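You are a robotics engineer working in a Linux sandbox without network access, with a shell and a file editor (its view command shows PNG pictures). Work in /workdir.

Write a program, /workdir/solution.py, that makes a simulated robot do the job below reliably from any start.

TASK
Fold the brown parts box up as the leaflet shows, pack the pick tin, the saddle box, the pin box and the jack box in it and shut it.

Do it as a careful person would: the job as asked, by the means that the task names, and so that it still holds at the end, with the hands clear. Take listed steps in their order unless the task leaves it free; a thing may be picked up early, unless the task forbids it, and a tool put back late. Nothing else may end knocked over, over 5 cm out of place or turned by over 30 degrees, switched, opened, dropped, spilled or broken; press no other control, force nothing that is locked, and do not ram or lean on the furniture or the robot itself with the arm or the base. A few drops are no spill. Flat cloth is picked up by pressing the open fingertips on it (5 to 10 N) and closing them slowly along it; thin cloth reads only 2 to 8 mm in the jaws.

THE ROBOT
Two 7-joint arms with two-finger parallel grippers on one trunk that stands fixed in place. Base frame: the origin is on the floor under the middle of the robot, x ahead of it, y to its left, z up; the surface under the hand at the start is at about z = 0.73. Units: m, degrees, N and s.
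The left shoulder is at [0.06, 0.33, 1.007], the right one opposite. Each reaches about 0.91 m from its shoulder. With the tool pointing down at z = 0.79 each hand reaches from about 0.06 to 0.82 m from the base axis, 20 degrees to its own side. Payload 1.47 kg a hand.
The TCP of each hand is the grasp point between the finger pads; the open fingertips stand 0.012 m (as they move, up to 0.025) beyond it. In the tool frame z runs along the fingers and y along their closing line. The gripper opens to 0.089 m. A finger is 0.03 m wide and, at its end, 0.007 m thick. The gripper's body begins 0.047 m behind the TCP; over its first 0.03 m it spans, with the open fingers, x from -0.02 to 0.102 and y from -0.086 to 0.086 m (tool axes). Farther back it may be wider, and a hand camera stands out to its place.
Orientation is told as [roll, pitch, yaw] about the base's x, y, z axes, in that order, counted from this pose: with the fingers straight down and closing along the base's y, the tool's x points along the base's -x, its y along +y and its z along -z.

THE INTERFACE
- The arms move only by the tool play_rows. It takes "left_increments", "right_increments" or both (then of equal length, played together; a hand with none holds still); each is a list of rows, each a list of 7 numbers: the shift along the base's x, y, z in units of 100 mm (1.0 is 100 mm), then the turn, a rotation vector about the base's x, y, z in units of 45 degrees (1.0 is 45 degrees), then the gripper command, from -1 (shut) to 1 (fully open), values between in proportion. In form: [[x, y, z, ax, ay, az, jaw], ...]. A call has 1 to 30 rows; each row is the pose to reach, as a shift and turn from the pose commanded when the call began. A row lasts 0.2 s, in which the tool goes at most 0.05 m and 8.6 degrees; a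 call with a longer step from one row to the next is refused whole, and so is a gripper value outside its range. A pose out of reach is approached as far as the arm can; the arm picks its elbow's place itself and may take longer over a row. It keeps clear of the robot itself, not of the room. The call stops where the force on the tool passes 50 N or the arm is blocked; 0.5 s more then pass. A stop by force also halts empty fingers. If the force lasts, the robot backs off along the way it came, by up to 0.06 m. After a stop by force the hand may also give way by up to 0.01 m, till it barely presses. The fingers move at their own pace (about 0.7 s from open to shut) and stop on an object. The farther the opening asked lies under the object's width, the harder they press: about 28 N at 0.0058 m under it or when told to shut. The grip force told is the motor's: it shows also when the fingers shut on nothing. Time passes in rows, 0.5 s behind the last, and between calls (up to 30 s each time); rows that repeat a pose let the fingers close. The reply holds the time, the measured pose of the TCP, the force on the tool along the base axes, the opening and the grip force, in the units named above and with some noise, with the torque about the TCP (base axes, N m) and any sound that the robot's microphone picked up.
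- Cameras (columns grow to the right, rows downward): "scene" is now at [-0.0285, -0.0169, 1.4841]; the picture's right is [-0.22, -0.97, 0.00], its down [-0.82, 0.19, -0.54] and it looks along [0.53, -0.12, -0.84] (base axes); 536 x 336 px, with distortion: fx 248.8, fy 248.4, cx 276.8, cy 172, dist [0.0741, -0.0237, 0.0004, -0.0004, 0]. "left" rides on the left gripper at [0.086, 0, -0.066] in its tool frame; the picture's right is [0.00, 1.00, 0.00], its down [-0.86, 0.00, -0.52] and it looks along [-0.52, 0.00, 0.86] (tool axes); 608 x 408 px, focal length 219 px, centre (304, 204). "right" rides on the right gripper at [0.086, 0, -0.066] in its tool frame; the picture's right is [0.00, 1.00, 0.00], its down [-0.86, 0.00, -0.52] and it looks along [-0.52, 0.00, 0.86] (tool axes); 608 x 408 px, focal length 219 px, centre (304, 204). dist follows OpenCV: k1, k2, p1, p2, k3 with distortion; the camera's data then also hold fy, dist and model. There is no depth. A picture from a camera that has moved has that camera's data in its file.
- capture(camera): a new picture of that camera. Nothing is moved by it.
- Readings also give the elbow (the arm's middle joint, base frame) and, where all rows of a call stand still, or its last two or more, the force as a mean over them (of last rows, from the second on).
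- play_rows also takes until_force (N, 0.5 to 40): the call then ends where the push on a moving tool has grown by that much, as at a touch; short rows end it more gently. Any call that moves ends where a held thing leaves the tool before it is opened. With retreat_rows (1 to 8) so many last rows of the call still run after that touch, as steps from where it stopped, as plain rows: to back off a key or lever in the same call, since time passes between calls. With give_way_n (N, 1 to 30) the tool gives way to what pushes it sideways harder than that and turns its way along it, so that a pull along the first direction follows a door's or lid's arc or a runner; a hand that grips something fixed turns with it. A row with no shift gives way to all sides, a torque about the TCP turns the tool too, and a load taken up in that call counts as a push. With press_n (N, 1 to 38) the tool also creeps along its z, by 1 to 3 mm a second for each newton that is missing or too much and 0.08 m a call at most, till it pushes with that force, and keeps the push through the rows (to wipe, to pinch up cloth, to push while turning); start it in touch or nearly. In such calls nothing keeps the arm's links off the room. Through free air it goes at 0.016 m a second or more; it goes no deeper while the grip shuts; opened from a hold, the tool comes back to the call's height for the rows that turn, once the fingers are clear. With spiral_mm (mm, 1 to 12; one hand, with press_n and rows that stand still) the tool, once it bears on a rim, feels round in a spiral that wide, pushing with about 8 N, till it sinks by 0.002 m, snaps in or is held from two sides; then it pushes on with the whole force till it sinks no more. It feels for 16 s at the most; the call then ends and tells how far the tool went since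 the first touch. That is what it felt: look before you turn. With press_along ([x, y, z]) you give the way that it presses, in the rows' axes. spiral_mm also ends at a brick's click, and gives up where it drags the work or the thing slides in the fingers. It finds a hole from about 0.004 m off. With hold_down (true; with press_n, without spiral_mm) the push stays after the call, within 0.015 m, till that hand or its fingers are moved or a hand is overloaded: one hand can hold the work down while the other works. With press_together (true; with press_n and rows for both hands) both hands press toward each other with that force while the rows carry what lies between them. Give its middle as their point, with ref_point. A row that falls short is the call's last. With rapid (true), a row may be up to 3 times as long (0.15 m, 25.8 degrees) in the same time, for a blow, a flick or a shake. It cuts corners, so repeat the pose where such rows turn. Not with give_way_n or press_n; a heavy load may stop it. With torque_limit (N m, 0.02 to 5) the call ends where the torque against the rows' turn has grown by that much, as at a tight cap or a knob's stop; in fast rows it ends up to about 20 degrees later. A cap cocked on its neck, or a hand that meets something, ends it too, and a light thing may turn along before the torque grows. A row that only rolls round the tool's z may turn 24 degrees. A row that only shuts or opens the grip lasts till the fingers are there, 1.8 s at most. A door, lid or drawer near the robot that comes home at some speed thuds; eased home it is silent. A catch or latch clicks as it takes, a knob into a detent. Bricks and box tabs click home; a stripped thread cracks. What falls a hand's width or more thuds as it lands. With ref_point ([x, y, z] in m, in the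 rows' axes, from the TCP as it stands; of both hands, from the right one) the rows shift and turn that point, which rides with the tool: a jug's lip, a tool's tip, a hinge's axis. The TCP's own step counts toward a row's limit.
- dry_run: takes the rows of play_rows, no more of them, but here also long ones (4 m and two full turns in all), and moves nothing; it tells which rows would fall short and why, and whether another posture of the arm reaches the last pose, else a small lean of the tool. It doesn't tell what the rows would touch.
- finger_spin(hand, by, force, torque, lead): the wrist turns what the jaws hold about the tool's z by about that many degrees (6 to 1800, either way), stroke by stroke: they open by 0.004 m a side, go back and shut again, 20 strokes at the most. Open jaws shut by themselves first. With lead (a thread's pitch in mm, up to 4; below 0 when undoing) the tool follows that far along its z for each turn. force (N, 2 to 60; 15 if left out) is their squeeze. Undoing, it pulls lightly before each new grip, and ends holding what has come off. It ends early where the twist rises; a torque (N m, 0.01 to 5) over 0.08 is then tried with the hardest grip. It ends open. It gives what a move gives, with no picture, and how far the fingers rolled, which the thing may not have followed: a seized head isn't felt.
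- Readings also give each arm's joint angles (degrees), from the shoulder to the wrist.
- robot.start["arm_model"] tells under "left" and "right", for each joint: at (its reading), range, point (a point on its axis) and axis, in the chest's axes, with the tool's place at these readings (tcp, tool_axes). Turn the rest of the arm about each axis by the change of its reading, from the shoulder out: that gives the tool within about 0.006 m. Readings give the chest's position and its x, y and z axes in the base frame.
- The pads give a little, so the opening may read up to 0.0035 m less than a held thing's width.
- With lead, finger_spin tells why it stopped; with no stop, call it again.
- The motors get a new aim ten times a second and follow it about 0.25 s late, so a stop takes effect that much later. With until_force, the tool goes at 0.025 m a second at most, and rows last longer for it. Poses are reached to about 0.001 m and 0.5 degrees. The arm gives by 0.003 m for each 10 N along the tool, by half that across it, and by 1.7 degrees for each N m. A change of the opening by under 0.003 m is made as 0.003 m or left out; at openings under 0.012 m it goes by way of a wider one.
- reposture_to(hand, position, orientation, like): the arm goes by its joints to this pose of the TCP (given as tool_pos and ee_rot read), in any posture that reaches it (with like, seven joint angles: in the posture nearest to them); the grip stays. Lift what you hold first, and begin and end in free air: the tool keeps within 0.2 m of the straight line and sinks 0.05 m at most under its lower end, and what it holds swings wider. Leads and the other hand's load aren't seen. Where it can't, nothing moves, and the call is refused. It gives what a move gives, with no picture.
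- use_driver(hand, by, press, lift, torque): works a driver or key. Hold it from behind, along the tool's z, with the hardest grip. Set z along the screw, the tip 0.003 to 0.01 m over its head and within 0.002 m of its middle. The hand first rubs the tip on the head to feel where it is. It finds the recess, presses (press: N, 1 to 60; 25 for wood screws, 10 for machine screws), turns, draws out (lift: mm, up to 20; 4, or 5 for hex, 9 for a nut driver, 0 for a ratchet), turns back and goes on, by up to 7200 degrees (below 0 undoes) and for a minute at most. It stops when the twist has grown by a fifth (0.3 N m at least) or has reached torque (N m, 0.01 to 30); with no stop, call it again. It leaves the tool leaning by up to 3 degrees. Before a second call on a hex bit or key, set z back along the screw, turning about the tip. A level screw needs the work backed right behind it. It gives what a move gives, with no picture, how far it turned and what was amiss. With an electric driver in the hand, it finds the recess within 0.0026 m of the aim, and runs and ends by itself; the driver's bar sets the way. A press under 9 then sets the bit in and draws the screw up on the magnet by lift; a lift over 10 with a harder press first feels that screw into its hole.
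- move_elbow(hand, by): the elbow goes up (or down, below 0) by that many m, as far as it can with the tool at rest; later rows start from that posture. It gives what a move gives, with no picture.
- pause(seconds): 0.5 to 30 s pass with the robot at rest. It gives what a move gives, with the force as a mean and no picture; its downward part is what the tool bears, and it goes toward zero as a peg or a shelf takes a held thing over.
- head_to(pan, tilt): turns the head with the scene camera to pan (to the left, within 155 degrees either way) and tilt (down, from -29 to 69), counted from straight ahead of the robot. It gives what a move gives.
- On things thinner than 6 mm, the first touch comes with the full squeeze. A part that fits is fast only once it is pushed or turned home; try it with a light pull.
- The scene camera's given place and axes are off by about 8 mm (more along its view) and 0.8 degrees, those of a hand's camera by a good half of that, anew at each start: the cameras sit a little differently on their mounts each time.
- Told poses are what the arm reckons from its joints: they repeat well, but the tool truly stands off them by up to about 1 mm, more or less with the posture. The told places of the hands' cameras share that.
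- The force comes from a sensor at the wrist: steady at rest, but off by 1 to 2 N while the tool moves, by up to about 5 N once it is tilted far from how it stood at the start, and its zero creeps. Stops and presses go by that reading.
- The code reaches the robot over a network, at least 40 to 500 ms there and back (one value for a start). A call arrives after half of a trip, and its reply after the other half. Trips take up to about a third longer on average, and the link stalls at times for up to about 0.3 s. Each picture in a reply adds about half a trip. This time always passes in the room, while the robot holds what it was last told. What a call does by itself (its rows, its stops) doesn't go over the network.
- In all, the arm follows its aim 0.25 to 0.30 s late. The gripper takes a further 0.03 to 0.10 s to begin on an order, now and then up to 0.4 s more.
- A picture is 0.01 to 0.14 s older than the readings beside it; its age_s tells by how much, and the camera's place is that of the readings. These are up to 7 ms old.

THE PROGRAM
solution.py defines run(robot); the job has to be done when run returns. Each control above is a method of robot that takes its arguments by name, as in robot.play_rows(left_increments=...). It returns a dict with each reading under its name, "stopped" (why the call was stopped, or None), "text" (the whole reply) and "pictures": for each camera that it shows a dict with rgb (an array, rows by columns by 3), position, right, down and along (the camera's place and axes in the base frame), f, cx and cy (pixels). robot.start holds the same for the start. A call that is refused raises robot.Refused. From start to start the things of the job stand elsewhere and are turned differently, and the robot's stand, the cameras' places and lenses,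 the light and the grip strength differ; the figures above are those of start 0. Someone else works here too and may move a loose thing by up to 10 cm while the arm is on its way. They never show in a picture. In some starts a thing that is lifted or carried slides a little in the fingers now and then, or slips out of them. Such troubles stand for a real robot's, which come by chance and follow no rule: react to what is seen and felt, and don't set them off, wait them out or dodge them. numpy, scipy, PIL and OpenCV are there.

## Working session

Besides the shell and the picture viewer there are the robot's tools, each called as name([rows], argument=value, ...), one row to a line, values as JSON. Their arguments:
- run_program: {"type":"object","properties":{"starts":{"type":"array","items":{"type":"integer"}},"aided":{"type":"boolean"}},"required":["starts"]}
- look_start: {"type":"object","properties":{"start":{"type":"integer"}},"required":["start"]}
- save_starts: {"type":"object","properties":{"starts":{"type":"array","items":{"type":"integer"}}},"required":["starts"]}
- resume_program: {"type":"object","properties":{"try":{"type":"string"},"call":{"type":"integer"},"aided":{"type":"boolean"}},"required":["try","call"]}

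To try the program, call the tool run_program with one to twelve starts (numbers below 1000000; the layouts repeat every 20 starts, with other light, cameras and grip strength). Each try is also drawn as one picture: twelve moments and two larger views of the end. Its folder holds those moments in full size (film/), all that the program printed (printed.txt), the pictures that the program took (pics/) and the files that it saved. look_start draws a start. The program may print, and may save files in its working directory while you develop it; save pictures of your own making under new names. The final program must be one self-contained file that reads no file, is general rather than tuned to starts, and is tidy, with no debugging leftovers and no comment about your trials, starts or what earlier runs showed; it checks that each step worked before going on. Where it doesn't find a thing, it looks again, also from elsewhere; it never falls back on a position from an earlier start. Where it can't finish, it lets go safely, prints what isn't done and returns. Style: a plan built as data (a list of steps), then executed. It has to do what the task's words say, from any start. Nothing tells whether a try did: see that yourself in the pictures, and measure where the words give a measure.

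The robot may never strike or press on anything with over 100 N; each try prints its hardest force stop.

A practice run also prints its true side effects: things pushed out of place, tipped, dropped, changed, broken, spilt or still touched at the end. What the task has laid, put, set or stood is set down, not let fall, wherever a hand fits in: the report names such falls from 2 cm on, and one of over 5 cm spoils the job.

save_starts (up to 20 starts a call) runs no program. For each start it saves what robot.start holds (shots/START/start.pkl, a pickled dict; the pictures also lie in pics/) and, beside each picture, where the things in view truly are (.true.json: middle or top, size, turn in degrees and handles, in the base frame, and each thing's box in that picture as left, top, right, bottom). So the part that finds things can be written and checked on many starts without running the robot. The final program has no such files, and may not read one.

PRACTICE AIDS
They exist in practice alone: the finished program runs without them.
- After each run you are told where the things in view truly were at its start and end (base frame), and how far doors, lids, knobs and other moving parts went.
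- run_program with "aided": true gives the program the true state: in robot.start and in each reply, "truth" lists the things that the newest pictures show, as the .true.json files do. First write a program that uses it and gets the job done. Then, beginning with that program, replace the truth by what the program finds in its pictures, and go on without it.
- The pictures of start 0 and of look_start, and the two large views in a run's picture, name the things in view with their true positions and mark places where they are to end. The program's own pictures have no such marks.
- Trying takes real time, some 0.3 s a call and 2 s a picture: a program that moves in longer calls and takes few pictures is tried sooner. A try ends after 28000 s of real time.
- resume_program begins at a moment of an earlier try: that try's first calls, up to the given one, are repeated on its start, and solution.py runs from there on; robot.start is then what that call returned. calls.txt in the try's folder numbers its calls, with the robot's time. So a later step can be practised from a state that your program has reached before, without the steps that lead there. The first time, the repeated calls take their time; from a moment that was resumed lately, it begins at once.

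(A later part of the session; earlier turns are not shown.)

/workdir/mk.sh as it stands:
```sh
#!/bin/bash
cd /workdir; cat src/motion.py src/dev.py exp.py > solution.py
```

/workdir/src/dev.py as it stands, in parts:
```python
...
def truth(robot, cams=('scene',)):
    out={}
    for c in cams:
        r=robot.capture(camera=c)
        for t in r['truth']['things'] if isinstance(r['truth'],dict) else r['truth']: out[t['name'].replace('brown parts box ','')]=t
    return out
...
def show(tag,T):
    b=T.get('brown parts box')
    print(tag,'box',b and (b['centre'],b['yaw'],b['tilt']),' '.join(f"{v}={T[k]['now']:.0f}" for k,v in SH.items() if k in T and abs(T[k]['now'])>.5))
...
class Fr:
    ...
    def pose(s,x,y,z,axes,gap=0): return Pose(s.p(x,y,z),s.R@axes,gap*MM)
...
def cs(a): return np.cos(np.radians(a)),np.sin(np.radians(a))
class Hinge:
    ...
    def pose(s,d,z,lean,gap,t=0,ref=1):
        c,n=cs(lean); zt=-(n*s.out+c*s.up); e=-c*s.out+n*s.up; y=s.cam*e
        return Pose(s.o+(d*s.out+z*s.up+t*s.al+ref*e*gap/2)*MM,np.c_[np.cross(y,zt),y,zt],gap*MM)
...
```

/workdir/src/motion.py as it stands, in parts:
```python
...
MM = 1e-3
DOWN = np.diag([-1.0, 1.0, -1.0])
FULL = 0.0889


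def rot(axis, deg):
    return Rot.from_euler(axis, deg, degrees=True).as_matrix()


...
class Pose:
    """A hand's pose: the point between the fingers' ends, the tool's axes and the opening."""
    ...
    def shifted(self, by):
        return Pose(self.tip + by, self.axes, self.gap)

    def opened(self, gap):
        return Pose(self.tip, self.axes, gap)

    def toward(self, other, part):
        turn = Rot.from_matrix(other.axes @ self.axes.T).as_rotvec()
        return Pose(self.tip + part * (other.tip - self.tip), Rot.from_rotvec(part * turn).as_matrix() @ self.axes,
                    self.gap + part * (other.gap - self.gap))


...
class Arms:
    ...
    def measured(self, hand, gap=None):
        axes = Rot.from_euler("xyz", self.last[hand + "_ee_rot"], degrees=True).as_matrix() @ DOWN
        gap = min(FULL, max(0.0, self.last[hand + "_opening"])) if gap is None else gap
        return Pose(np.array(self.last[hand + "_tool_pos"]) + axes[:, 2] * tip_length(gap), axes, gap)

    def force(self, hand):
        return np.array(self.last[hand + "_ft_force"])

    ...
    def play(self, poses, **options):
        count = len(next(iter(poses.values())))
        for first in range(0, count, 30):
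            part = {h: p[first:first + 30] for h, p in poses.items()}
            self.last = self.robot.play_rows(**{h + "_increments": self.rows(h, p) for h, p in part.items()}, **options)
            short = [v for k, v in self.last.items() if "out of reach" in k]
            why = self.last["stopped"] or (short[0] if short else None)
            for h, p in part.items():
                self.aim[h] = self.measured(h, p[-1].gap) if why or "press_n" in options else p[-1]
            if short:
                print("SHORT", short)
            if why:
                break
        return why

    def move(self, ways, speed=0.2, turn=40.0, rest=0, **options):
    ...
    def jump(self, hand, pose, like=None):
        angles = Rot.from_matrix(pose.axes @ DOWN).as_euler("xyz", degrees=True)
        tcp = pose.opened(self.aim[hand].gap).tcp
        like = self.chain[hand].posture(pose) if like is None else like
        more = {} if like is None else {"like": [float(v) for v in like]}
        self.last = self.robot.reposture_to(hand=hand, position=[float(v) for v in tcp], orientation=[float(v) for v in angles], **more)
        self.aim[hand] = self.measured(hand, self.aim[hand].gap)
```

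View /workdir/v/leaf.png

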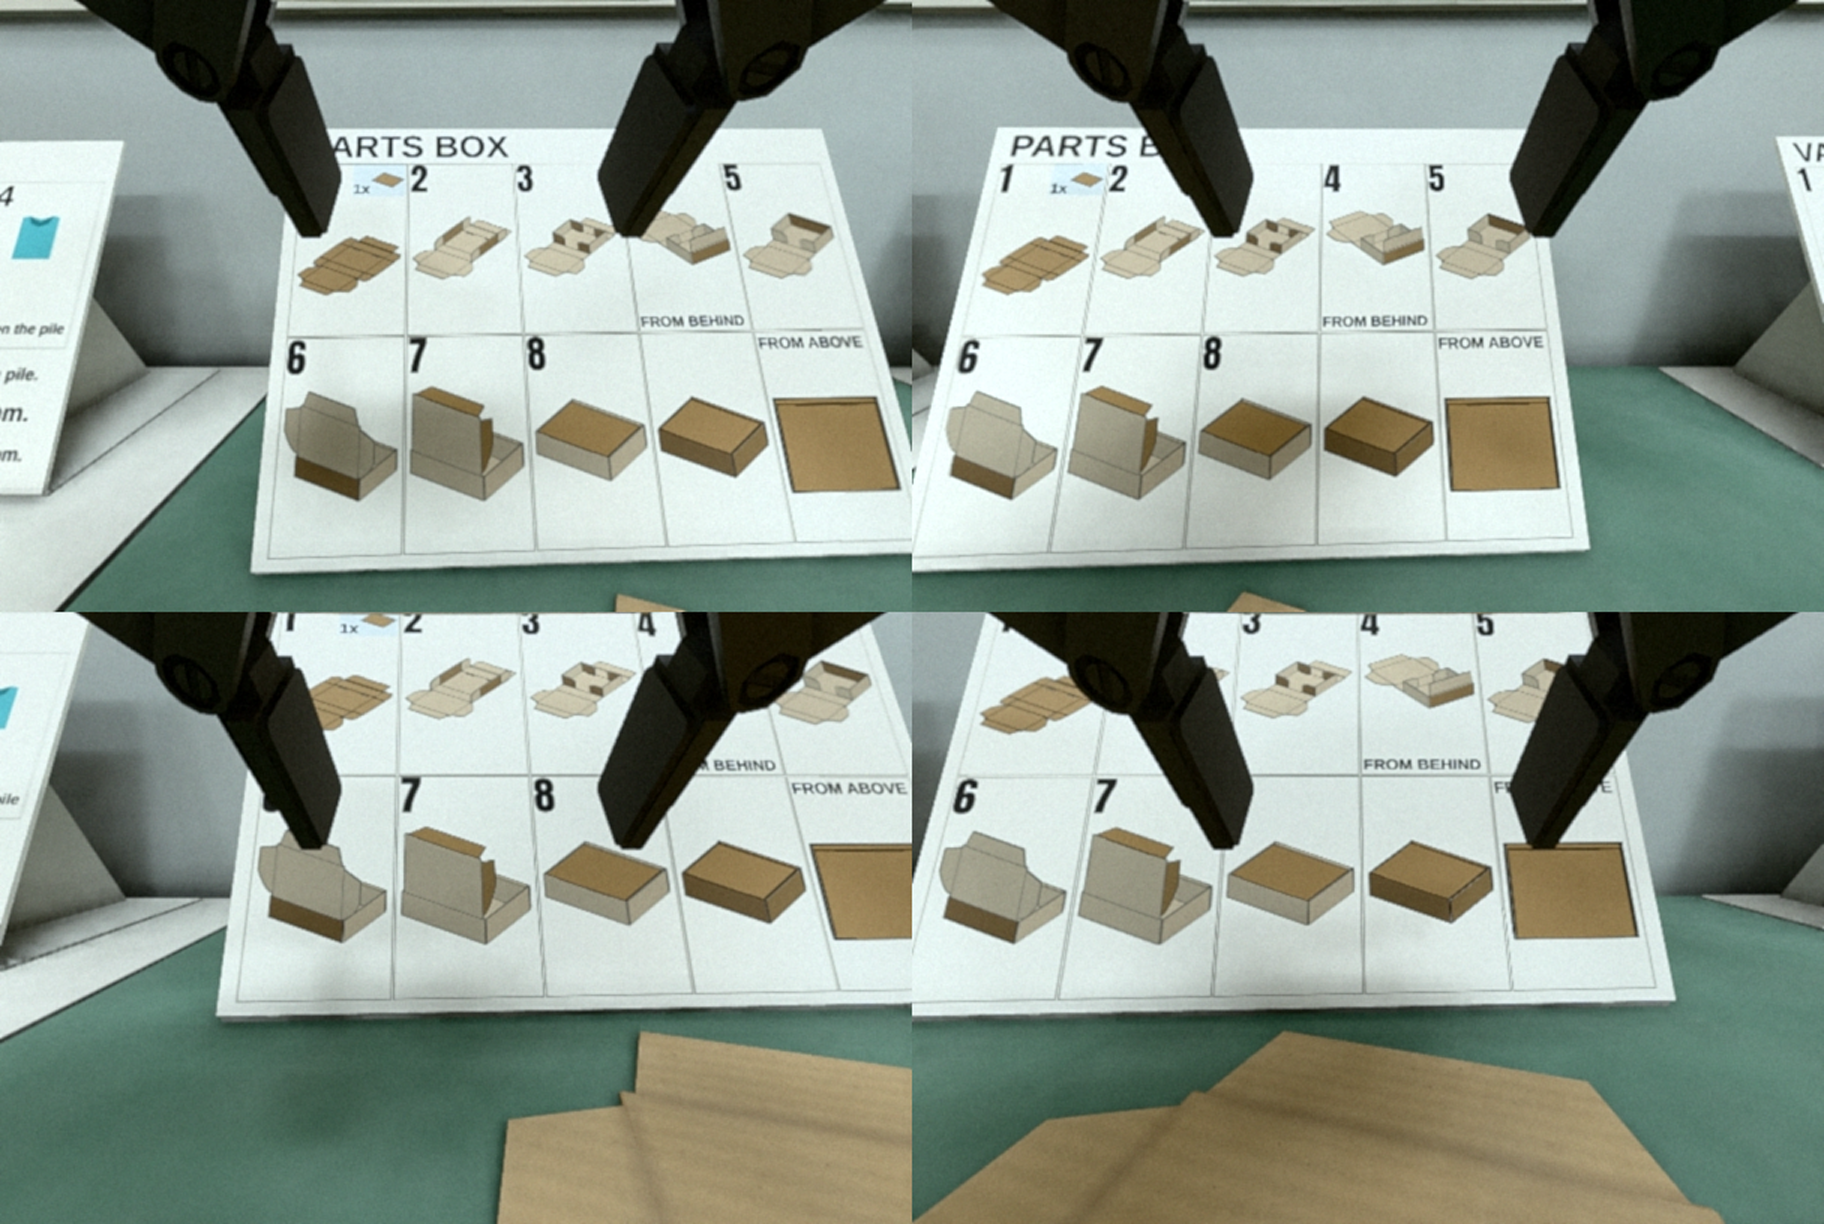

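View /workdir/runs/016_start0/film.png

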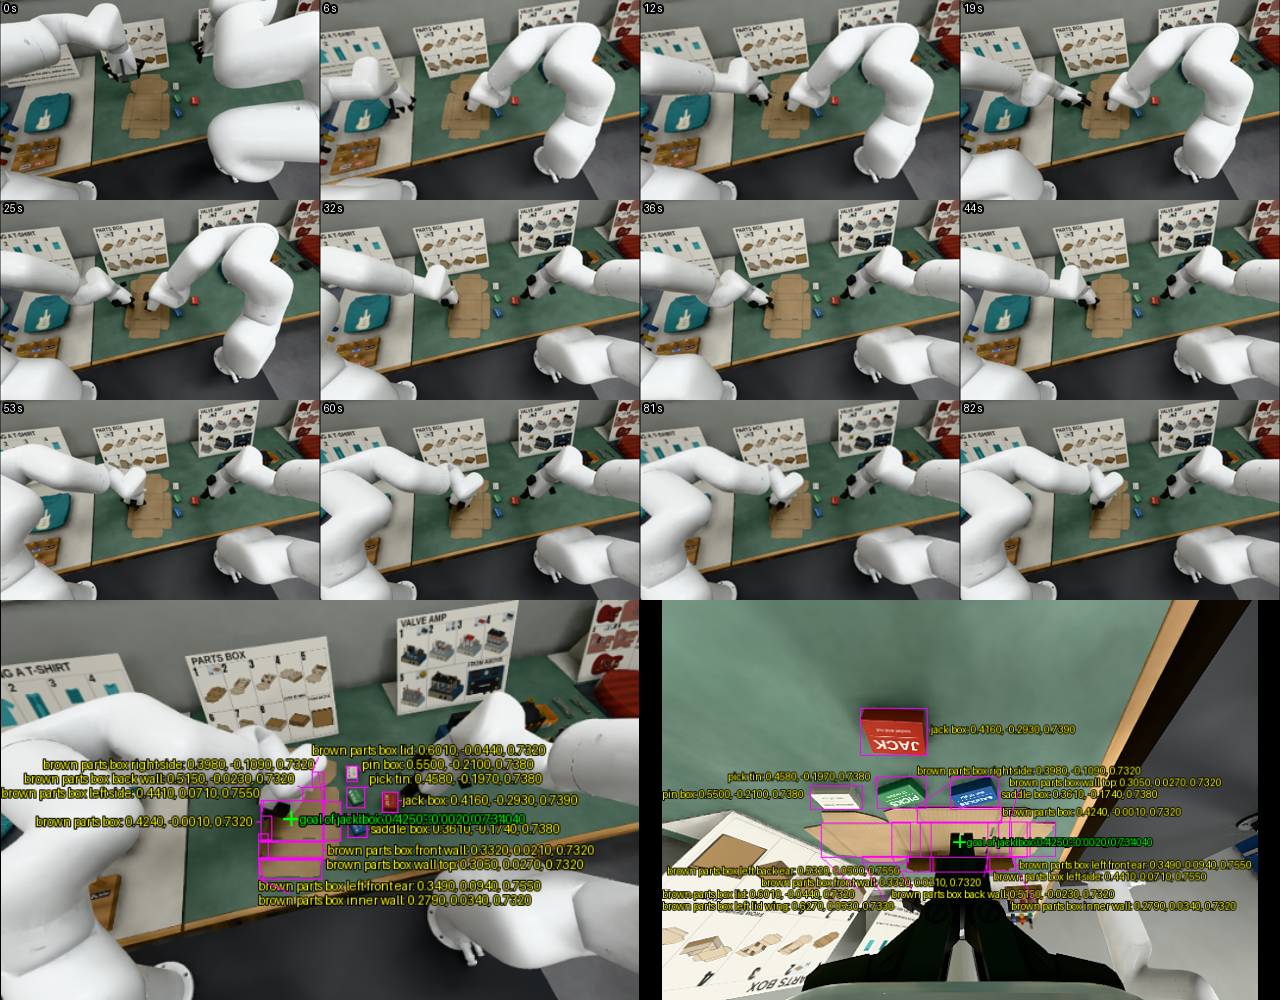

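```bash
cd /workdir && cat runs/016_start0/printed.txt | cut -c1-250; cat shots/0/pics/000_scene.true.json | head -c 5000
```

```text
press  | r tip [424.8   0.5 739.4] aimerr [0. 0. 0.] F [-7.7 -5.5 28.9] w 0.0
down  [56.7  4.2  0.5] [ 0.3  0.1 -0.1] 0.0501 [-0.04, 0.04, 0.0]
table stopped in row 4 (left hand): the force on the tool changed  [56.5  0.6  1. ] [ 0.1  0.2 -0.1] 0.0501 [-0.01, 0.01, 0.0]
edge stopped in row 5 (left hand): the force on the tool changed  [51.4  0.5 -0.4] [0.1 0.2 0. ] 0.0501 [-0.01, 0.01, 0.0]
load  [49.4  0.3 -0.6] [10.3  0.2 -1.4] 0.0516 [0.17, -0.03, -0.14]
lift  [40.8 27.9 -0.9] [10.7  2.2  2. ] 0.0516 [0.34, 0.07, -0.13]
 box ([0.424, 0.0, 0.731], -104.0, 0) LS=33
off  [46.3 39.8  0.3] [ 0.6  0.5 -0.5] 0.0501 [0.0, 0.04, -0.02]
 box ([0.424, 0.0, 0.731], -104.0, 0) LS=11
in  [42.7  6.1 -0.4] [ 3.9  0.4 -0.8] 0.0248 [0.07, 0.07, -0.1]
up  [12.9 21.9 -0.1] [ 4.   0.8 -0.8] 0.0252 [0.0, 0.06, -0.03]
 box ([0.425, 0.0, 0.731], -104.0, 0) LS=66
grip  [10.5 22.5  0.2] [4.5 5.  0.7] 0.0032 [0.09, 0.33, -0.24]
90  [ 1.1 24.6 -0.7] [-0.5  3.9 -0. ] 0.0029 [-0.16, -0.06, 0.03]
held box ([0.425, -0.002, 0.731], -104.0, 0) LS=89
rel box ([0.423, -0.006, 0.732], -104.0, 0) LS=45
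110  [-7.4 27.1 -2.9] [-1.2  8.   1.4] 0.0032 [0.01, -0.18, 0.13]
held box ([0.427, -0.001, 0.731], -103.0, 0) LS=110
rel box ([0.424, -0.012, 0.732], -102.0, 0) LS=56
130  [-13.7  22.2  -1.6] [-2.7  7.4  1.6] 0.0029 [0.16, -0.13, -0.03]
held box ([0.427, 0.001, 0.731], -103.0, 0) LS=130
rel box ([0.424, -0.012, 0.731], -102.0, 0) LS=68
145  [-16.6  17.2  -1.1] [-0.7  6.9  2.2] 0.0036 [-0.3, -0.03, -0.19]
held box ([0.426, 0.0, 0.731], -103.0, 0) LS=142 LFE=-9 LBE=-9
rel box ([0.423, -0.009, 0.731], -103.0, 0) LS=88 LFE=-1 LBE=-1
later box ([0.423, -0.01, 0.731], -103.0, 0) LS=86 LFE=-1 LBE=-1
time 52.357471227645874
{"time_s": 0.0, "things": [{"name": "brown parts box", "centre": [0.424, 0.0, 0.731], "size": [0.173, 0.138, 0.003], "yaw": -104.0, "tilt": 0, "foot_top_z": [0.73, 0.733], "box": [218, 168, 271, 203]}, {"name": "pick tin", "centre": [0.458, -0.197, 0.738], "size": [0.056, 0.038, 0.016], "yaw": 12.0, "tilt": 0, "foot_top_z": [0.73, 0.746], "box": [290, 157, 305, 174]}, {"name": "brown parts box inside", "top": [0.425, -0.001, 0.733], "size": [0.146, 0.101], "yaw": -104.0}, {"name": "saddle box", "centre": [0.362, -0.173, 0.738], "size": [0.058, 0.034, 0.017], "yaw": 10.0, "tilt": 0, "foot_top_z": [0.73, 0.747], "box": [290, 180, 306, 199]}, {"name": "pin box", "centre": [0.55, -0.21, 0.738], "size": [0.052, 0.036, 0.016], "yaw": -13.0, "tilt": 0, "foot_top_z": [0.73, 0.746], "box": [290, 139, 299, 152]}, {"name": "jack box", "centre": [0.416, -0.293, 0.739], "size": [0.054, 0.04, 0.018], "yaw": -17.0, "tilt": 0, "foot_top_z": [0.73, 0.748], "box": [320, 161, 333, 178]}, {"name": "brown parts box left side", "centre": [0.45, 0.108, 0.731], "moves": "turns", "axis": [0.97, -0.24, 0.0], "pivot": [0.444, 0.084, 0.731], "now": 0.0, "shut_open": [90.0, 0.0], "box":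 [204, 169, 224, 202]}, {"name": "brown parts box left back ear", "centre": [0.541, 0.085, 0.731], "handles": [[0.559, 0.071, 0.731]], "moves": "turns", "axis": [-0.24, -0.97, 0.0], "pivot": [0.514, 0.093, 0.731], "now": 0.0, "shut_open": [90.0, 0.0], "box": [211, 157, 225, 169]}, {"name": "brown parts box back wall", "centre": [0.515, -0.022, 0.731], "moves": "turns", "axis": [-0.24, -0.97, 0.0], "pivot": [0.491, -0.017, 0.731], "now": -0.0, "shut_open": [90.0, 0.0], "box": [224, 157, 271, 169]}, {"name": "brown parts box left front ear", "centre": [0.358, 0.13, 0.731], "handles": [[0.333, 0.126, 0.731]], "moves": "turns", "axis": [0.24, 0.97, 0.0], "pivot": [0.386, 0.124, 0.731], "now": -0.0, "shut_open": [90.0, 0.0], "box": [203, 201, 218, 218]}, {"name": "brown parts box front wall", "centre": [0.332, 0.022, 0.731], "moves": "turns", "axis": [0.24, 0.97, 0.0], "pivot": [0.356, 0.016, 0.731], "now": -0.0, "shut_open": [90.0, 0.0], "box": [216, 202, 270, 217]}, {"name": "brown parts box wall top", "centre": [0.305, 0.029, 0.731], "moves": "turns", "axis": [0.24, 0.97, 0.0], "pivot": [0.309, 0.028, 0.731], "now": -0.0, "shut_open": [90.0, 0.0], "box": [217, 216, 269, 218]}, {"name": "thumb nut", "centre": [0.508, -0.572, 0.896], "size": [0.02, 0.019, 0.013], "yaw": -90.0, "tilt": 0, "foot_top_z": [0.889, 0.902]}, {"name": "brown parts box left lid wing", "centre": [0.627, 0.053, 0.731], "handles": [[0.642, 0.065, 0.731]], "moves": "turns", "axis": [0.97, -0.24, 0.0], "pivot": [0.62, 0.036, 0.731], "now": 0.0, "shut_open": [90.0, 0.0], "box": [218, 133, 231, 156]}, {"name": "brown parts box lid", "centre": [0.601, -0.044, 0.731], "moves": "turns", "axis": [-0.24, -0.97, 0.0], "pivot": [0.538, -0.028, 0.731], "now": -0.0, "shut_open": [90.0, 0.0], "box": [227, 132, 272, 157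]}, {"name": "brown parts box right side", "centre": [0.397, -0.108, 0.731], "moves": "turns", "axis": [-0.97, 0.24, 0.0], "pivot": [0.403, -0.084, 0.731], "now": 0.0, "shut_open": [90.0, 0.0], "box": [270, 169, 284, 202]}]}
```

```bash
cd /workdir && cat runs/016_start0/calls.txt | cut -c1-120 | head -40; ls runs/016_start0; python3 -c "
import pickle
s=pickle.load(open('shots/0/start.pkl','rb')); print(s.keys())"
```

```text
1 0.1 s capture
2 2.1 s play_rows
3 4.9 s reposture_to
4 5.9 s play_rows
5 7.7 s play_rows
6 12.0 s reposture_to
7 13.4 s play_rows
8 14.8 s play_rows
9 16.3 s play_rows
10 17.3 s play_rows
11 19.3 s play_rows
12 19.4 s capture
13 20.4 s play_rows
14 20.5 s capture
15 21.8 s play_rows
16 23.0 s play_rows
17 25.3 s play_rows
18 25.4 s capture
19 26.8 s play_rows
20 30.2 s play_rows
21 32.4 s play_rows
22 32.5 s capture
23 34.6 s play_rows
24 35.8 s play_rows
25 35.8 s capture
26 37.3 s play_rows
27 40.5 s play_rows
28 40.6 s capture
29 42.6 s play_rows
30 44.2 s play_rows
31 44.3 s capture
32 45.8 s play_rows
33 49.0 s play_rows
34 49.0 s capture
35 51.1 s play_rows
36 52.7 s play_rows
37 52.8 s capture
38 54.2 s play_rows
39 56.4 s play_rows
40 56.5 s capture
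calls.txt
film
film.png
pics
printed.txt
solution.py
dict_keys(['stopped', 'text', 'time_s', 'left_tool_pos', 'left_ee_rot', 'left_ft_force', 'left_wrist_torque', 'left_opening', 'left_finger_force', 'left_joint angles', 'left_elbow', 'right_tool_pos', 'right_ee_rot', 'right_ft_force', 'right_wrist_torque', 'right_opening', 'right_finger_force', 'right_joint angles', 'right_elbow', 'chest position', 'chest axes', 'head pan, tilt', 'pictures', 'arm_model'])
```

```bash
cd /workdir && cat > exp.py <<'E'
def run(robot):
    print('arm_model' in robot.start)
    A=Arms(robot)
    F=Fr((.4243,0.0),-104)
    H=Hinge(F,(-86.5,0),(-1,0),cam=1)
    def at(a,gap,r=22): return H.pose(r*cs(a)[0],1.5+r*cs(a)[1],90-a,gap,ref=0)
    A.aim[L]=at(70,0).toward(A.measured(L,0),1)
    def tq(): return A.force(L),A.last['left_wrist_torque']
    def rel(a,a0,tag):
        A.move({L:[at(x,0) for x in np.linspace(a,a0,4)]}); A.move({L:at(a0,40)}); show(tag,truth(robot)); A.move({L:at(a0,0)},rest=1)
    def to(a0,a,**k): A.move({L:[at(x,0) for x in np.linspace(a0,a,6)]},**k)
    to(70,90); rel(90,50,'quick')
    to(50,90); print(tq()); robot.pause(seconds=10); rel(90,50,'10s')
    to(50,90); robot.pause(seconds=30); rel(90,50,'30s')
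    for i in range(4): to(50,90); to(90,50)
    to(50,90); rel(90,50,'flex')
    for a in (120,130,135,140): to(60,a); rel(a,70,a)
    to(70,90)
    # carry
    p=A.aim[L]; A.move({L:p.shifted([0,0,.04])},speed=.08); T=truth(robot); show('up',T); print({k:(v['centre'],v.get('tilt')) for k,v in T.items() if k in('lid','inner wall','right side')})
    G=Fr((.43,.12),-60); H=Hinge(G,(-86.5,0),(-1,0),cam=1)
    A.move({L:at(90,0).shifted([0,0,.04])},speed=.1); A.move({L:at(90,0)},speed=.05); A.move({L:at(90,30)}); show('down',truth(robot))
    A.move({L:at(90,30).shifted([0,0,.1])})
E
./mk.sh
```

```text
(no output)
```

resume_program(try="016_start0", call=20, aided=true)

```text
start 0: the program ran to its end; ended at 159 s after 58 calls; force stops 0; side effects: none; picture: runs/017_start0/film.png
truly, at the start (base frame, m): brown parts box middle [0.424, 0.0, 0.731], turned -104.0 degrees; pick tin middle [0.458, -0.197, 0.738], turned 12.0 degrees; brown parts box inside top [0.425, -0.001, 0.733], turned -104.0 degrees; saddle box middle [0.362, -0.173, 0.738], turned 10.0 degrees; pin box middle [0.55, -0.21, 0.738], turned -13.0 degrees; jack box middle [0.416, -0.293, 0.739], turned -17.0 degrees; brown parts box left side middle [0.45, 0.108, 0.731], turned to 0.0 degrees (shut 90.0, open 0.0); brown parts box left back ear middle [0.541, 0.085, 0.731], turned to 0.0 degrees (shut 90.0, open 0.0); brown parts box back wall middle [0.515, -0.022, 0.731], turned to -0.0 degrees (shut 90.0, open 0.0); brown parts box left front ear middle [0.358, 0.13, 0.731], turned to -0.0 degrees (shut 90.0, open 0.0); brown parts box front wall middle [0.332, 0.022, 0.731], turned to -0.0 degrees (shut 90.0, open 0.0); brown parts box wall top middle [0.305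, 0.029, 0.731], turned to -0.0 degrees (shut 90.0, open 0.0); thumb nut middle [0.508, -0.572, 0.896], turned -90.0 degrees; brown parts box left lid wing middle [0.627, 0.053, 0.731], turned to 0.0 degrees (shut 90.0, open 0.0); brown parts box lid middle [0.601, -0.044, 0.731], turned to -0.0 degrees (shut 90.0, open 0.0); brown parts box right side middle [0.397, -0.108, 0.731], turned to 0.0 degrees (shut 90.0, open 0.0)
truly, at the end (base frame, m): brown parts box middle [0.424, 0.116, 0.732], turned -60.0 degrees; pick tin middle [0.458, -0.197, 0.738], turned 12.0 degrees; brown parts box inside top [0.426, 0.117, 0.733], turned -60.0 degrees; saddle box middle [0.362, -0.173, 0.738], turned 10.0 degrees; pin box middle [0.55, -0.21, 0.738], turned -13.0 degrees; jack box middle [0.416, -0.293, 0.739], turned -17.0 degrees; brown parts box left side middle [0.378, 0.197, 0.755], turned to 74.8 degrees (shut 90.0, open 0.0); brown parts box left back ear middle [0.459, 0.244, 0.755], turned to -0.9 degrees (shut 90.0, open 0.0); brown parts box left front ear middle [0.296, 0.15, 0.755], turned to -1.0 degrees (shut 90.0, open 0.0); brown parts box back wall middle [0.506, 0.163, 0.732], turned to -0.0 degrees (shut 90.0, open 0.0); brown parts box front wall middle [0.343, 0.07, 0.732], turned to 0.3 degrees (shut 90.0, open 0.0); brown parts box wall top middle [0.319, 0.056, 0.732], turned to 0.0 degrees (shut 90.0, open 0.0); brown parts box left lid wing middle [0.535, 0.296, 0.732], turned to 0.1 degrees (shut 90.0, open 0.0); brown parts box inner wall middle [0.295, 0.042, 0.732], turned to 0.0 degrees (shut 90.0, open 0.0); brown parts box lid middle [0.582, 0.207, 0.731], turned to 0.0 degrees (shut 90.0, open 0.0); brown parts box right side middle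 [0.48, 0.02, 0.732], turned to 0.5 degrees (shut 90.0, open 0.0)
truly, parts that move: brown parts box left side turns from 90 (shut) to 0 (open) degrees: 0 at the start, 0 to 138.6 on the way, 74.8 at the end; brown parts box left back ear turns from 90 (shut) to 0 (open) degrees: 0 at the start, -3 to 0.1 on the way, -0.9 at the end; brown parts box back wall turns from 90 (shut) to 0 (open) degrees: -0 at the start, -0.9 to 0.1 on the way, -0 at the end; brown parts box left front ear turns from 90 (shut) to 0 (open) degrees: -0 at the start, -3 to -0 on the way, -1 at the end; brown parts box front wall turns from 90 (shut) to 0 (open) degrees: -0 at the start, -0 to 0.3 on the way, 0.3 at the end; brown parts box wall top turns from 90 (shut) to 0 (open) degrees: -0 at the start, -0 to -0 on the way, 0 at the end; brown parts box left lid wing turns from 90 (shut) to 0 (open) degrees: 0 at the start, 0 to 0.1 on the way, 0.1 at the end; brown parts box lid turns from 90 (shut) to 0 (open) degrees: -0 at the start, -0 to 0.1 on the way, 0 at the end
True
quick box ([0.423, -0.002, 0.732], -105.0, 0) LS=44
(array([-0.1,  0.4,  4.7]), [-0.13, 0.15, -0.04])
10s box ([0.424, 0.0, 0.731], -104.0, 0) LS=50
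30s box ([0.422, 0.0, 0.731], -104.0, 0) LS=50
flex box ([0.418, 0.001, 0.731], -105.0, 0) LS=50
120 box ([0.42, 0.001, 0.732], -104.0, 0) LS=60
130 box ([0.419, 0.002, 0.731], -104.0, 0) LS=66
135 box ([0.418, 0.003, 0.732], -104.0, 0) LS=70
140 box ([0.418, 0.003, 0.732], -104.0, 0) LS=70 LFE=-1 LBE=-1
up box ([0.419, 0.004, 0.756], -104.0, 11) LS=80 LFE=-1 LBE=-1 BW=-1
{'inner wall': ([0.274, 0.039, 0.756], None), 'lid': ([0.596, -0.04, 0.754], None), 'right side': ([0.392, -0.102, 0.736], None)}
down box ([0.424, 0.116, 0.732], -60.0, 0) LS=75 LFE=-1 LBE=-1
```

```bash
cd /workdir
python3 - <<'E'
import re
s=open('/workdir/src/motion.py').read()
s+='''
    def turn_of(self, hand, axes):
        """The tool's turn about the vertical, counted within the range that this arm's wrist has."""
        x, y, z, w = Rot.from_matrix(axes @ DOWN).as_quat()
        low = -50 if hand == "left" else -310
        return (np.degrees(2 * np.arctan2(z, w)) - low) % 360 + low

    def way(self, hand, pose, height):
        """Waypoints up to a height, across with the wrist turning the way that it can, and down to the pose."""
        now = self.aim[hand]
        high = [Pose([*p.tip[:2], max(p.tip[2], TABLE + height)], p.axes, p.gap) for p in (now, pose)]
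        turns = [self.turn_of(hand, p.axes) for p in high]
        leans = [Pose(p.tip, p.axes @ DOWN @ rot("z", -t), p.gap) for p, t in zip(high, turns)]
        across = []
        for part in (0.25, 0.5, 0.75, 1.0):
            p = leans[0].toward(leans[1], part)
            across.append(Pose(p.tip, p.axes @ rot("z", turns[0] + part * (turns[1] - turns[0])) @ DOWN, p.gap))
        return [high[0]] + across + [pose]

    def go(self, poses, height=0.1):
        return self.move({h: self.way(h, p, height) for h, p in poses.items()}, speed=0.24, turn=42)
'''
s=s.replace("FULL = 0.0889\n","FULL = 0.0889\nTABLE = 0.73\n")
open('/workdir/src/motion.py','w').write(s)
E
cat > src/dev.py <<'E'

import pickle, time
np.set_printoptions(precision=1, suppress=True, linewidth=200)
L,R='left','right'
OTHER={L:R,R:L}
def truth(robot, cams=('scene',)):
    out={}
    for c in cams:
        r=robot.capture(camera=c)
        for t in r['truth']['things'] if isinstance(r['truth'],dict) else r['truth']: out[t['name'].replace('brown parts box ','')]=t
    return out
SH={'left side':'LS','right side':'RS','left front ear':'LFE','right front ear':'RFE','left back ear':'LBE','right back ear':'RBE','front wall':'FW','wall top':'WT','inner wall':'IW','back wall':'BW','lid':'LID','left lid wing':'LW','right lid wing':'RW','lid flap':'FL'}
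def show(tag,T):
    b=T.get('brown parts box')
    print(tag,'box',b and (b['centre'],b['yaw'],b['tilt']),' '.join(f"{v}={T[k]['now']:.0f}" for k,v in SH.items() if k in T and abs(T[k]['now'])>.5))
    return T
PIV={'left side':(-86.5,0),'right side':(86.5,0),'back wall':(0,69.1),'front wall':(0,-69.1)}
class Fr:
    def __init__(s,xy,yaw): s.o=np.array([xy[0],xy[1],.73]); s.yaw=yaw; s.R=rot('z',yaw)
    def p(s,x,y,z): return s.o+s.R@np.array([x,y,z])*MM
    def pose(s,x,y,z,axes,gap=0): return Pose(s.p(x,y,z),s.R@axes,gap*MM)
    def inv(s,p): return s.R.T@(p-s.o)/MM
def frame(T):
    b=T['brown parts box']; pts=[((0,0),b['centre'][:2])]+[(v,T[k]['pivot'][:2]) for k,v in PIV.items() if k in T]
    a=np.array([p[0] for p in pts])*MM; c=np.array([p[1] for p in pts])
    am,cm=a.mean(0),c.mean(0); H=(a-am).T@(c-cm); yaw=np.degrees(np.arctan2(H[0,1]-H[1,0],H[0,0]+H[1,1])) if len(pts)>2 else b['yaw']
    yaw=b['yaw']+np.clip((yaw-b['yaw']+180)%360-180,-.5,.5)
    return Fr(cm-rot('z',yaw)[:2,:2]@am,yaw)
def cs(a): return np.cos(np.radians(a)),np.sin(np.radians(a))
def down(yaw,lean=0,toward=0):
    "tool yaw; body leans by lean toward the direction toward"
    return rot('z',toward)@rot('y',lean)@rot('z',yaw-toward)@DOWN
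class Hinge:
    def __init__(s,F,at,out,cam=1):
        s.o=F.p(*at,0); s.out=F.R@np.array([*out,0.]); s.up=np.array([0,0,1.]); s.al=np.cross(s.up,s.out); s.cam=cam
    def pose(s,d,z,lean,gap,t=0,ref=1):
        c,n=cs(lean); zt=-(n*s.out+c*s.up); e=-c*s.out+n*s.up; y=s.cam*e
        return Pose(s.o+(d*s.out+z*s.up+t*s.al+ref*e*gap/2)*MM,np.c_[np.cross(y,zt),y,zt],gap*MM)
    def at(s,a,gap,r=22,t=0): return s.pose(r*cs(a)[0],1.5+r*cs(a)[1],90-a,gap,t,ref=0)
    def where(s,A,h,ref=1):
        m=A.measured(h); p=m.tip-ref*s.cam*m.axes[:,1]*m.gap/2-s.o
        return np.array([p@s.out,p[2],p@s.al])/MM
    def f(s,A,h): f=A.force(h); return np.array([f@s.out,f[2],f@s.al])
    def pr(s,A,h,tag,ref=1): print(tag,(A.last['stopped'] or '')[:70],s.where(A,h,ref),s.f(A,h),round(A.last[h+'_opening']*1e3,1),[v for k,v in A.last.items() if 'sound' in k or 'hear' in k] or '')
HOME={L:Pose([.40,.33,.90],down(180),FULL),R:Pose([.40,-.33,.90],down(-180),FULL)}
def home(A,*hands): A.go({h:HOME[h] for h in hands},.15)
def hold(A,h,F,x,y,toward,yaw=None,lean=25,n=30):
    ax=down(toward+180 if yaw is None else yaw,lean,toward)
    A.go({h:F.pose(x,y,11,ax)}); A.move({h:A.aim[h]},rest=5,press_n=n,hold_down=True,press_along=[0,0,-1])
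def lift(A,h,H,w=49.5):
    l0=5; g=50
    A.go({h:H.pose(w+8,20,l0,g)},.08); A.move({h:H.pose(w+7.5,4,l0,g)},speed=.1)
    A.move({h:H.pose(w+7.5,-4,l0,g)},speed=.01,until_force=2); z0=H.where(A,h)[1]
    A.move({h:H.pose(w-5,z0-.3,l0,g)},speed=.01,until_force=4); e=H.where(A,h)[0]; H.pr(A,h,'edge')
    A.move({h:H.pose(e-10,z0-.3,l0,g)},speed=.03)
    def arc(a,r,lean,gap,under=1.2): return H.pose(e-w+r*cs(a)[0]+under*cs(a)[1],z0+1.2+r*cs(a)[1]-under*cs(a)[0],lean,gap)
    A.move({h:[arc(a,w-9.5,l0+a*.8,g) for a in (6,12,18,24,30,36,42)]},speed=.04); H.pr(A,h,'lift')
    A.move({h:[arc(42,w+8.5,38,g),H.pose(e+6,6,38,24)]},speed=.06)
    A.move({h:H.pose(e-12,6,38,24)},speed=.04); H.pr(A,h,'in')
    return arc
def side(A,h,H):
    arc=lift(A,h,H)
    A.move({h:[arc(a,r,l,24,1.5) for a,r,l in ((25,36,38),(40,30,38),(55,25,35),(70,22,20))]},speed=.04)
    A.move({h:H.at(70,0)},rest=1); H.pr(A,h,'grip')
def drag(A,h,F,G):
    p=A.aim[h]; way=[]
    for u in np.linspace(0,1,9)[1:]:
        Q=rot('z',u*(G.yaw-F.yaw)); way.append(Pose(F.o+u*(G.o-F.o)+Q@(p.tip-F.o),Q@p.axes,p.gap))
    A.move({h:way},speed=.1,turn=30)
E
cat > exp.py <<'E'
def park(A,robot):
    T=truth(robot,('scene','right'))
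    for n,(x,y) in zip(('saddle box','pick tin','pin box'),((.33,-.34),(.33,-.42),(.42,-.40))):
        t=T[n]; ax=down(t['yaw']%180-180 if t['yaw']%180<90 else t['yaw']%180-360); g=t['size'][1]+.02
        A.go({R:Pose([*t['centre'][:2],.735],ax,g)},.05); A.move({R:A.aim[R].opened(t['size'][1]-.008)},rest=1)
        A.go({R:Pose([x,y,.7355],down(-180),A.aim[R].gap)},.04); A.move({R:A.aim[R].opened(g)})
def run(robot):
    A=Arms(robot); t0=time.time()
    F=frame(truth(robot))
    for h in (L,R): A.jump(h,HOME[h].shifted([0,0,.05]))
    park(A,robot)
    hold(A,R,F,0,0,0)
    H=Hinge(F,(-86.5,0),(-1,0),cam=1); side(A,L,H); home(A,R)
    A.move({L:H.at(90,0)})
    G=Fr((.42,.02),-90); drag(A,L,F,G); H=Hinge(G,(-86.5,0),(-1,0),cam=1)
    A.move({L:H.at(50,0)}); A.move({L:H.at(50,30)}); A.move({L:H.at(50,30,70)})
    F=frame(show('moved',truth(robot)))
    hold(A,L,F,0,0,180)
    H=Hinge(F,(86.5,0),(1,0),cam=-1); side(A,R,H); home(A,L)
    A.move({R:H.at(90,0)});A.move({R:H.at(50,0)}); A.move({R:H.at(50,30)}); A.move({R:H.at(50,30,70)})
    F=frame(show('two',truth(robot)))
    print('time',time.time()-t0)
E
./mk.sh
```

```text
(no output)
```

run_program(starts=[0], aided=true)

```text
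start 0: the program ran to its end; ended at 98 s after 54 calls; force stops 1, the hardest at 50 N; side effects: none; picture: runs/018_start0/film.png
truly, at the start (base frame, m): brown parts box middle [0.424, 0.0, 0.731], turned -104.0 degrees; pick tin middle [0.458, -0.197, 0.738], turned 12.0 degrees; brown parts box inside top [0.425, -0.001, 0.733], turned -104.0 degrees; saddle box middle [0.362, -0.173, 0.738], turned 10.0 degrees; pin box middle [0.55, -0.21, 0.738], turned -13.0 degrees; jack box middle [0.416, -0.293, 0.739], turned -17.0 degrees; brown parts box left side middle [0.45, 0.108, 0.731], turned to 0.0 degrees (shut 90.0, open 0.0); brown parts box left back ear middle [0.541, 0.085, 0.731], turned to 0.0 degrees (shut 90.0, open 0.0); brown parts box back wall middle [0.515, -0.022, 0.731], turned to -0.0 degrees (shut 90.0, open 0.0); brown parts box left front ear middle [0.358, 0.13, 0.731], turned to -0.0 degrees (shut 90.0, open 0.0); brown parts box front wall middle [0.332, 0.022, 0.731], turned to -0.0 degrees (shut 90.0, open 0.0); brown parts box wall top middle [0.305, 0.029, 0.731], turned to -0.0 degrees (shut 90.0, open 0.0); thumb nut middle [0.508, -0.572, 0.896], turned -90.0 degrees; brown parts box left lid wing middle [0.627, 0.053, 0.731], turned to 0.0 degrees (shut 90.0, open 0.0); brown parts box lid middle [0.601, -0.044, 0.731], turned to -0.0 degrees (shut 90.0, open 0.0); brown parts box right side middle [0.397, -0.108, 0.731], turned to 0.0 degrees (shut 90.0, open 0.0)
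truly, at the end (base frame, m): brown parts box middle [0.43, 0.01, 0.731], turned -104.0 degrees; pick tin middle [0.329, -0.421, 0.738], turned 0.0 degrees; brown parts box inside top [0.431, 0.009, 0.733], turned -104.0 degrees; saddle box middle [0.33, -0.341, 0.738], turned 0.0 degrees; pin box middle [0.419, -0.401, 0.738], turned 0.0 degrees; jack box middle [0.416, -0.293, 0.739], turned -17.0 degrees; brown parts box right side middle [0.402, -0.098, 0.732], turned to 0.0 degrees (shut 90.0, open 0.0); brown parts box right back ear middle [0.492, -0.121, 0.732], turned to 0.1 degrees (shut 90.0, open 0.0); brown parts box right front ear middle [0.31, -0.074, 0.732], turned to 0.0 degrees (shut 90.0, open 0.0); brown parts box front wall middle [0.339, 0.033, 0.732], turned to 0.0 degrees (shut 90.0, open 0.0); brown parts box back wall middle [0.52, -0.014, 0.731], turned to -0.0 degrees (shut 90.0, open 0.0); brown parts box right lid wing middle [0.584, -0.134, 0.732], turned to 0.0 degrees (shut 90.0, open 0.0); brown parts box wall top middle [0.312, 0.04, 0.732], turned to -0.0 degrees (shut 90.0, open 0.0); brown parts box inner wall middle [0.285, 0.047, 0.732], turned to -0.0 degrees (shut 90.0, open 0.0); brown parts box lid middle [0.606, -0.036, 0.731], turned to 0.0 degrees (shut 90.0, open 0.0); brown parts box left front ear middle [0.365, 0.141, 0.732], turned to 0.0 degrees (shut 90.0, open 0.0)
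truly, parts that move: brown parts box left side turns from 90 (shut) to 0 (open) degrees: 0 at the start, 0 to 0.1 on the way, 0.1 at the end; brown parts box left back ear turns from 90 (shut) to 0 (open) degrees: 0 at the start, 0 to 0.1 on the way, 0.1 at the end; brown parts box back wall turns from 90 (shut) to 0 (open) degrees: -0 at the start, -0 to 0.1 on the way, -0 at the end; brown parts box left front ear turns from 90 (shut) to 0 (open) degrees: -0 at the start, -0 to -0 on the way, 0 at the end; brown parts box front wall turns from 90 (shut) to 0 (open) degrees: -0 at the start, -0 to -0 on the way, 0 at the end; brown parts box wall top turns from 90 (shut) to 0 (open) degrees: -0 at the start, -0 to -0 on the way, -0 at the end; brown parts box left lid wing turns from 90 (shut) to 0 (open) degrees: 0 at the start, 0 to 0 on the way, -0 at the end; brown parts box lid turns from 90 (shut) to 0 (open) degrees: -0 at the start, -0 to -0 on the way, 0 at the end
edge stopped in row 3 (left hand): the force on the tool changed by as much [55.7  0.6  0.3] [ 0.1  0.1 -0.2] 49.7 
lift  [37.  27.5 -0.6] [ 0.6  0.3 -0.8] 49.7 
in  [43.3  6.4 -0.5] [ 0.5  2.1 -1.8] 23.1 
grip  [ 7.9 21.3 -0.7] [ 0.3  0.1 -0.5] 0.0 
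moved box ([0.424, 0.0, 0.732], -104.0, 0) 
edge stopped in row 8 (right hand): the force on the tool changed by as muc [47.1  1.1  0.2] [ 0.   0.1 -0.1] 49.7 
lift  [29.  27.8  0.2] [ 0.2 -0.4  0.4] 49.7 
in  [35.   5.8 -0.2] [0.1 0.1 0.5] 23.7 
grip  [ 8.3 21.4 -0.7] [-0.2 -0.3 -0. ] 0.0 
two box ([0.43, 0.01, 0.731], -104.0, 0) 
time 42.126399993896484
```

View /workdir/runs/018_start0/film.png

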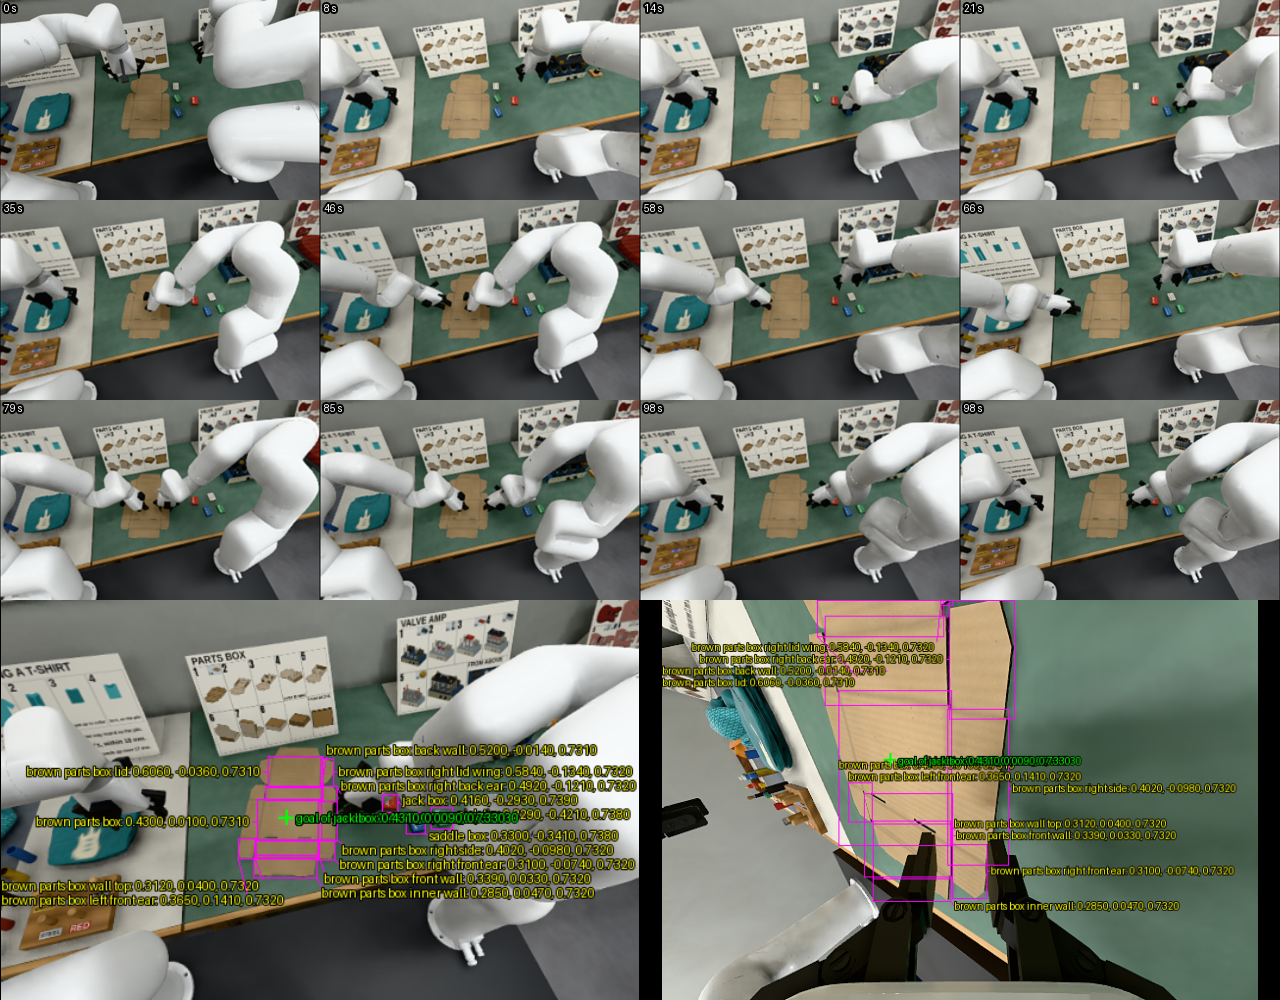

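```bash
cd /workdir && cat runs/018_start0/calls.txt | tr '\n' ';' | sed 's/play_rows/p/g'
```

```text
1 0.1 s capture;2 3.8 s reposture_to;3 7.8 s reposture_to;4 7.8 s capture;5 7.9 s capture;6 10.6 s p;7 11.8 s p;8 13.6 s p;9 15.1 s p;10 16.9 s p;11 18.2 s p;12 20.8 s p;13 21.8 s p;14 24.5 s p;15 25.8 s p;16 28.4 s p;17 29.9 s p;18 34.7 s p;19 36.5 s p;20 39.5 s p;21 40.3 s p;22 41.7 s p;23 42.8 s p;24 43.8 s p;25 45.8 s p;26 47.6 s p;27 49.6 s p;28 52.0 s p;29 53.2 s p;30 57.8 s p;31 59.8 s p;32 62.0 s p;33 63.7 s p;34 65.1 s p;35 66.1 s p;36 66.2 s capture;37 70.0 s p;38 71.8 s p;39 74.8 s p;40 75.7 s p;41 76.8 s p;42 79.0 s p;43 80.0 s p;44 82.0 s p;45 83.8 s p;46 85.0 s p;47 87.3 s p;48 88.5 s p;49 92.3 s p;50 93.5 s p;51 95.2 s p;52 96.6 s p;53 97.7 s p;54 97.8 s capture;
```

```bash
cd /workdir && python3 - <<'E'
s=open('src/motion.py').read()
s=s.replace('''            if short:
                print("SHORT", short)
''','''            if why and ("until_force" not in options or short):
                print("STOP", round(self.last["time_s"]), why[:150])
''')
open('src/motion.py','w').write(s)
s=open('src/dev.py').read()
a=s.index('def hold('); b=s.index('def side(')
s=s[:a]+'''def hold(A,h,F,x,y,toward,yaw=None,lean=25,deep=11):
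    ax=down(toward+180 if yaw is None else yaw,lean,toward)
    A.go({h:F.pose(x,y,14,ax)}); 
    A.move({h:[F.pose(x,y,9,ax),F.pose(x,y,9-deep,ax)]},speed=.03); print('hold',F.inv(A.measured(h).tip),F.R.T@A.force(h))
def lift(A,h,H,w=49.5,t=0):
    l0=5; g=50
    A.go({h:H.pose(w+6,20,l0,g,t)},.08); A.move({h:[H.pose(w+6,8,l0,g,t),H.pose(w+6,-2,l0,g,t)]},speed=.04); z0=H.where(A,h)[1]; H.pr(A,h,'table')
    A.move({h:[H.pose(w+4,z0,l0,g,t),H.pose(w-9,z0,l0,g,t)]},speed=.03); H.pr(A,h,'load')
    e=w+1.5
    def arc(a,r,lean,gap,under=1.2): return H.pose(e-w+r*cs(a)[0]+under*cs(a)[1],z0+1.2+r*cs(a)[1]-under*cs(a)[0],lean,gap,t)
    A.move({h:[arc(a,w-9.5,l0+a*.8,g) for a in (6,12,18,24,30,36,42)]},speed=.04); H.pr(A,h,'lift')
    A.move({h:[arc(42,w+8.5,38,g),H.pose(e+6,z0+5.4,38,24,t)]},speed=.06)
    A.move({h:H.pose(e-12,z0+5.4,38,24,t)},speed=.04); H.pr(A,h,'in')
    return arc
'''+s[b:]
open('src/dev.py','w').write(s)
s=open('exp.py').read()
s=s.replace('''    for h in (L,R): A.jump(h,HOME[h].shifted([0,0,.05]))
    park(A,robot)
''','')
open('exp.py','w').write(s)
E
./mk.sh
```

```text
(no output)
```

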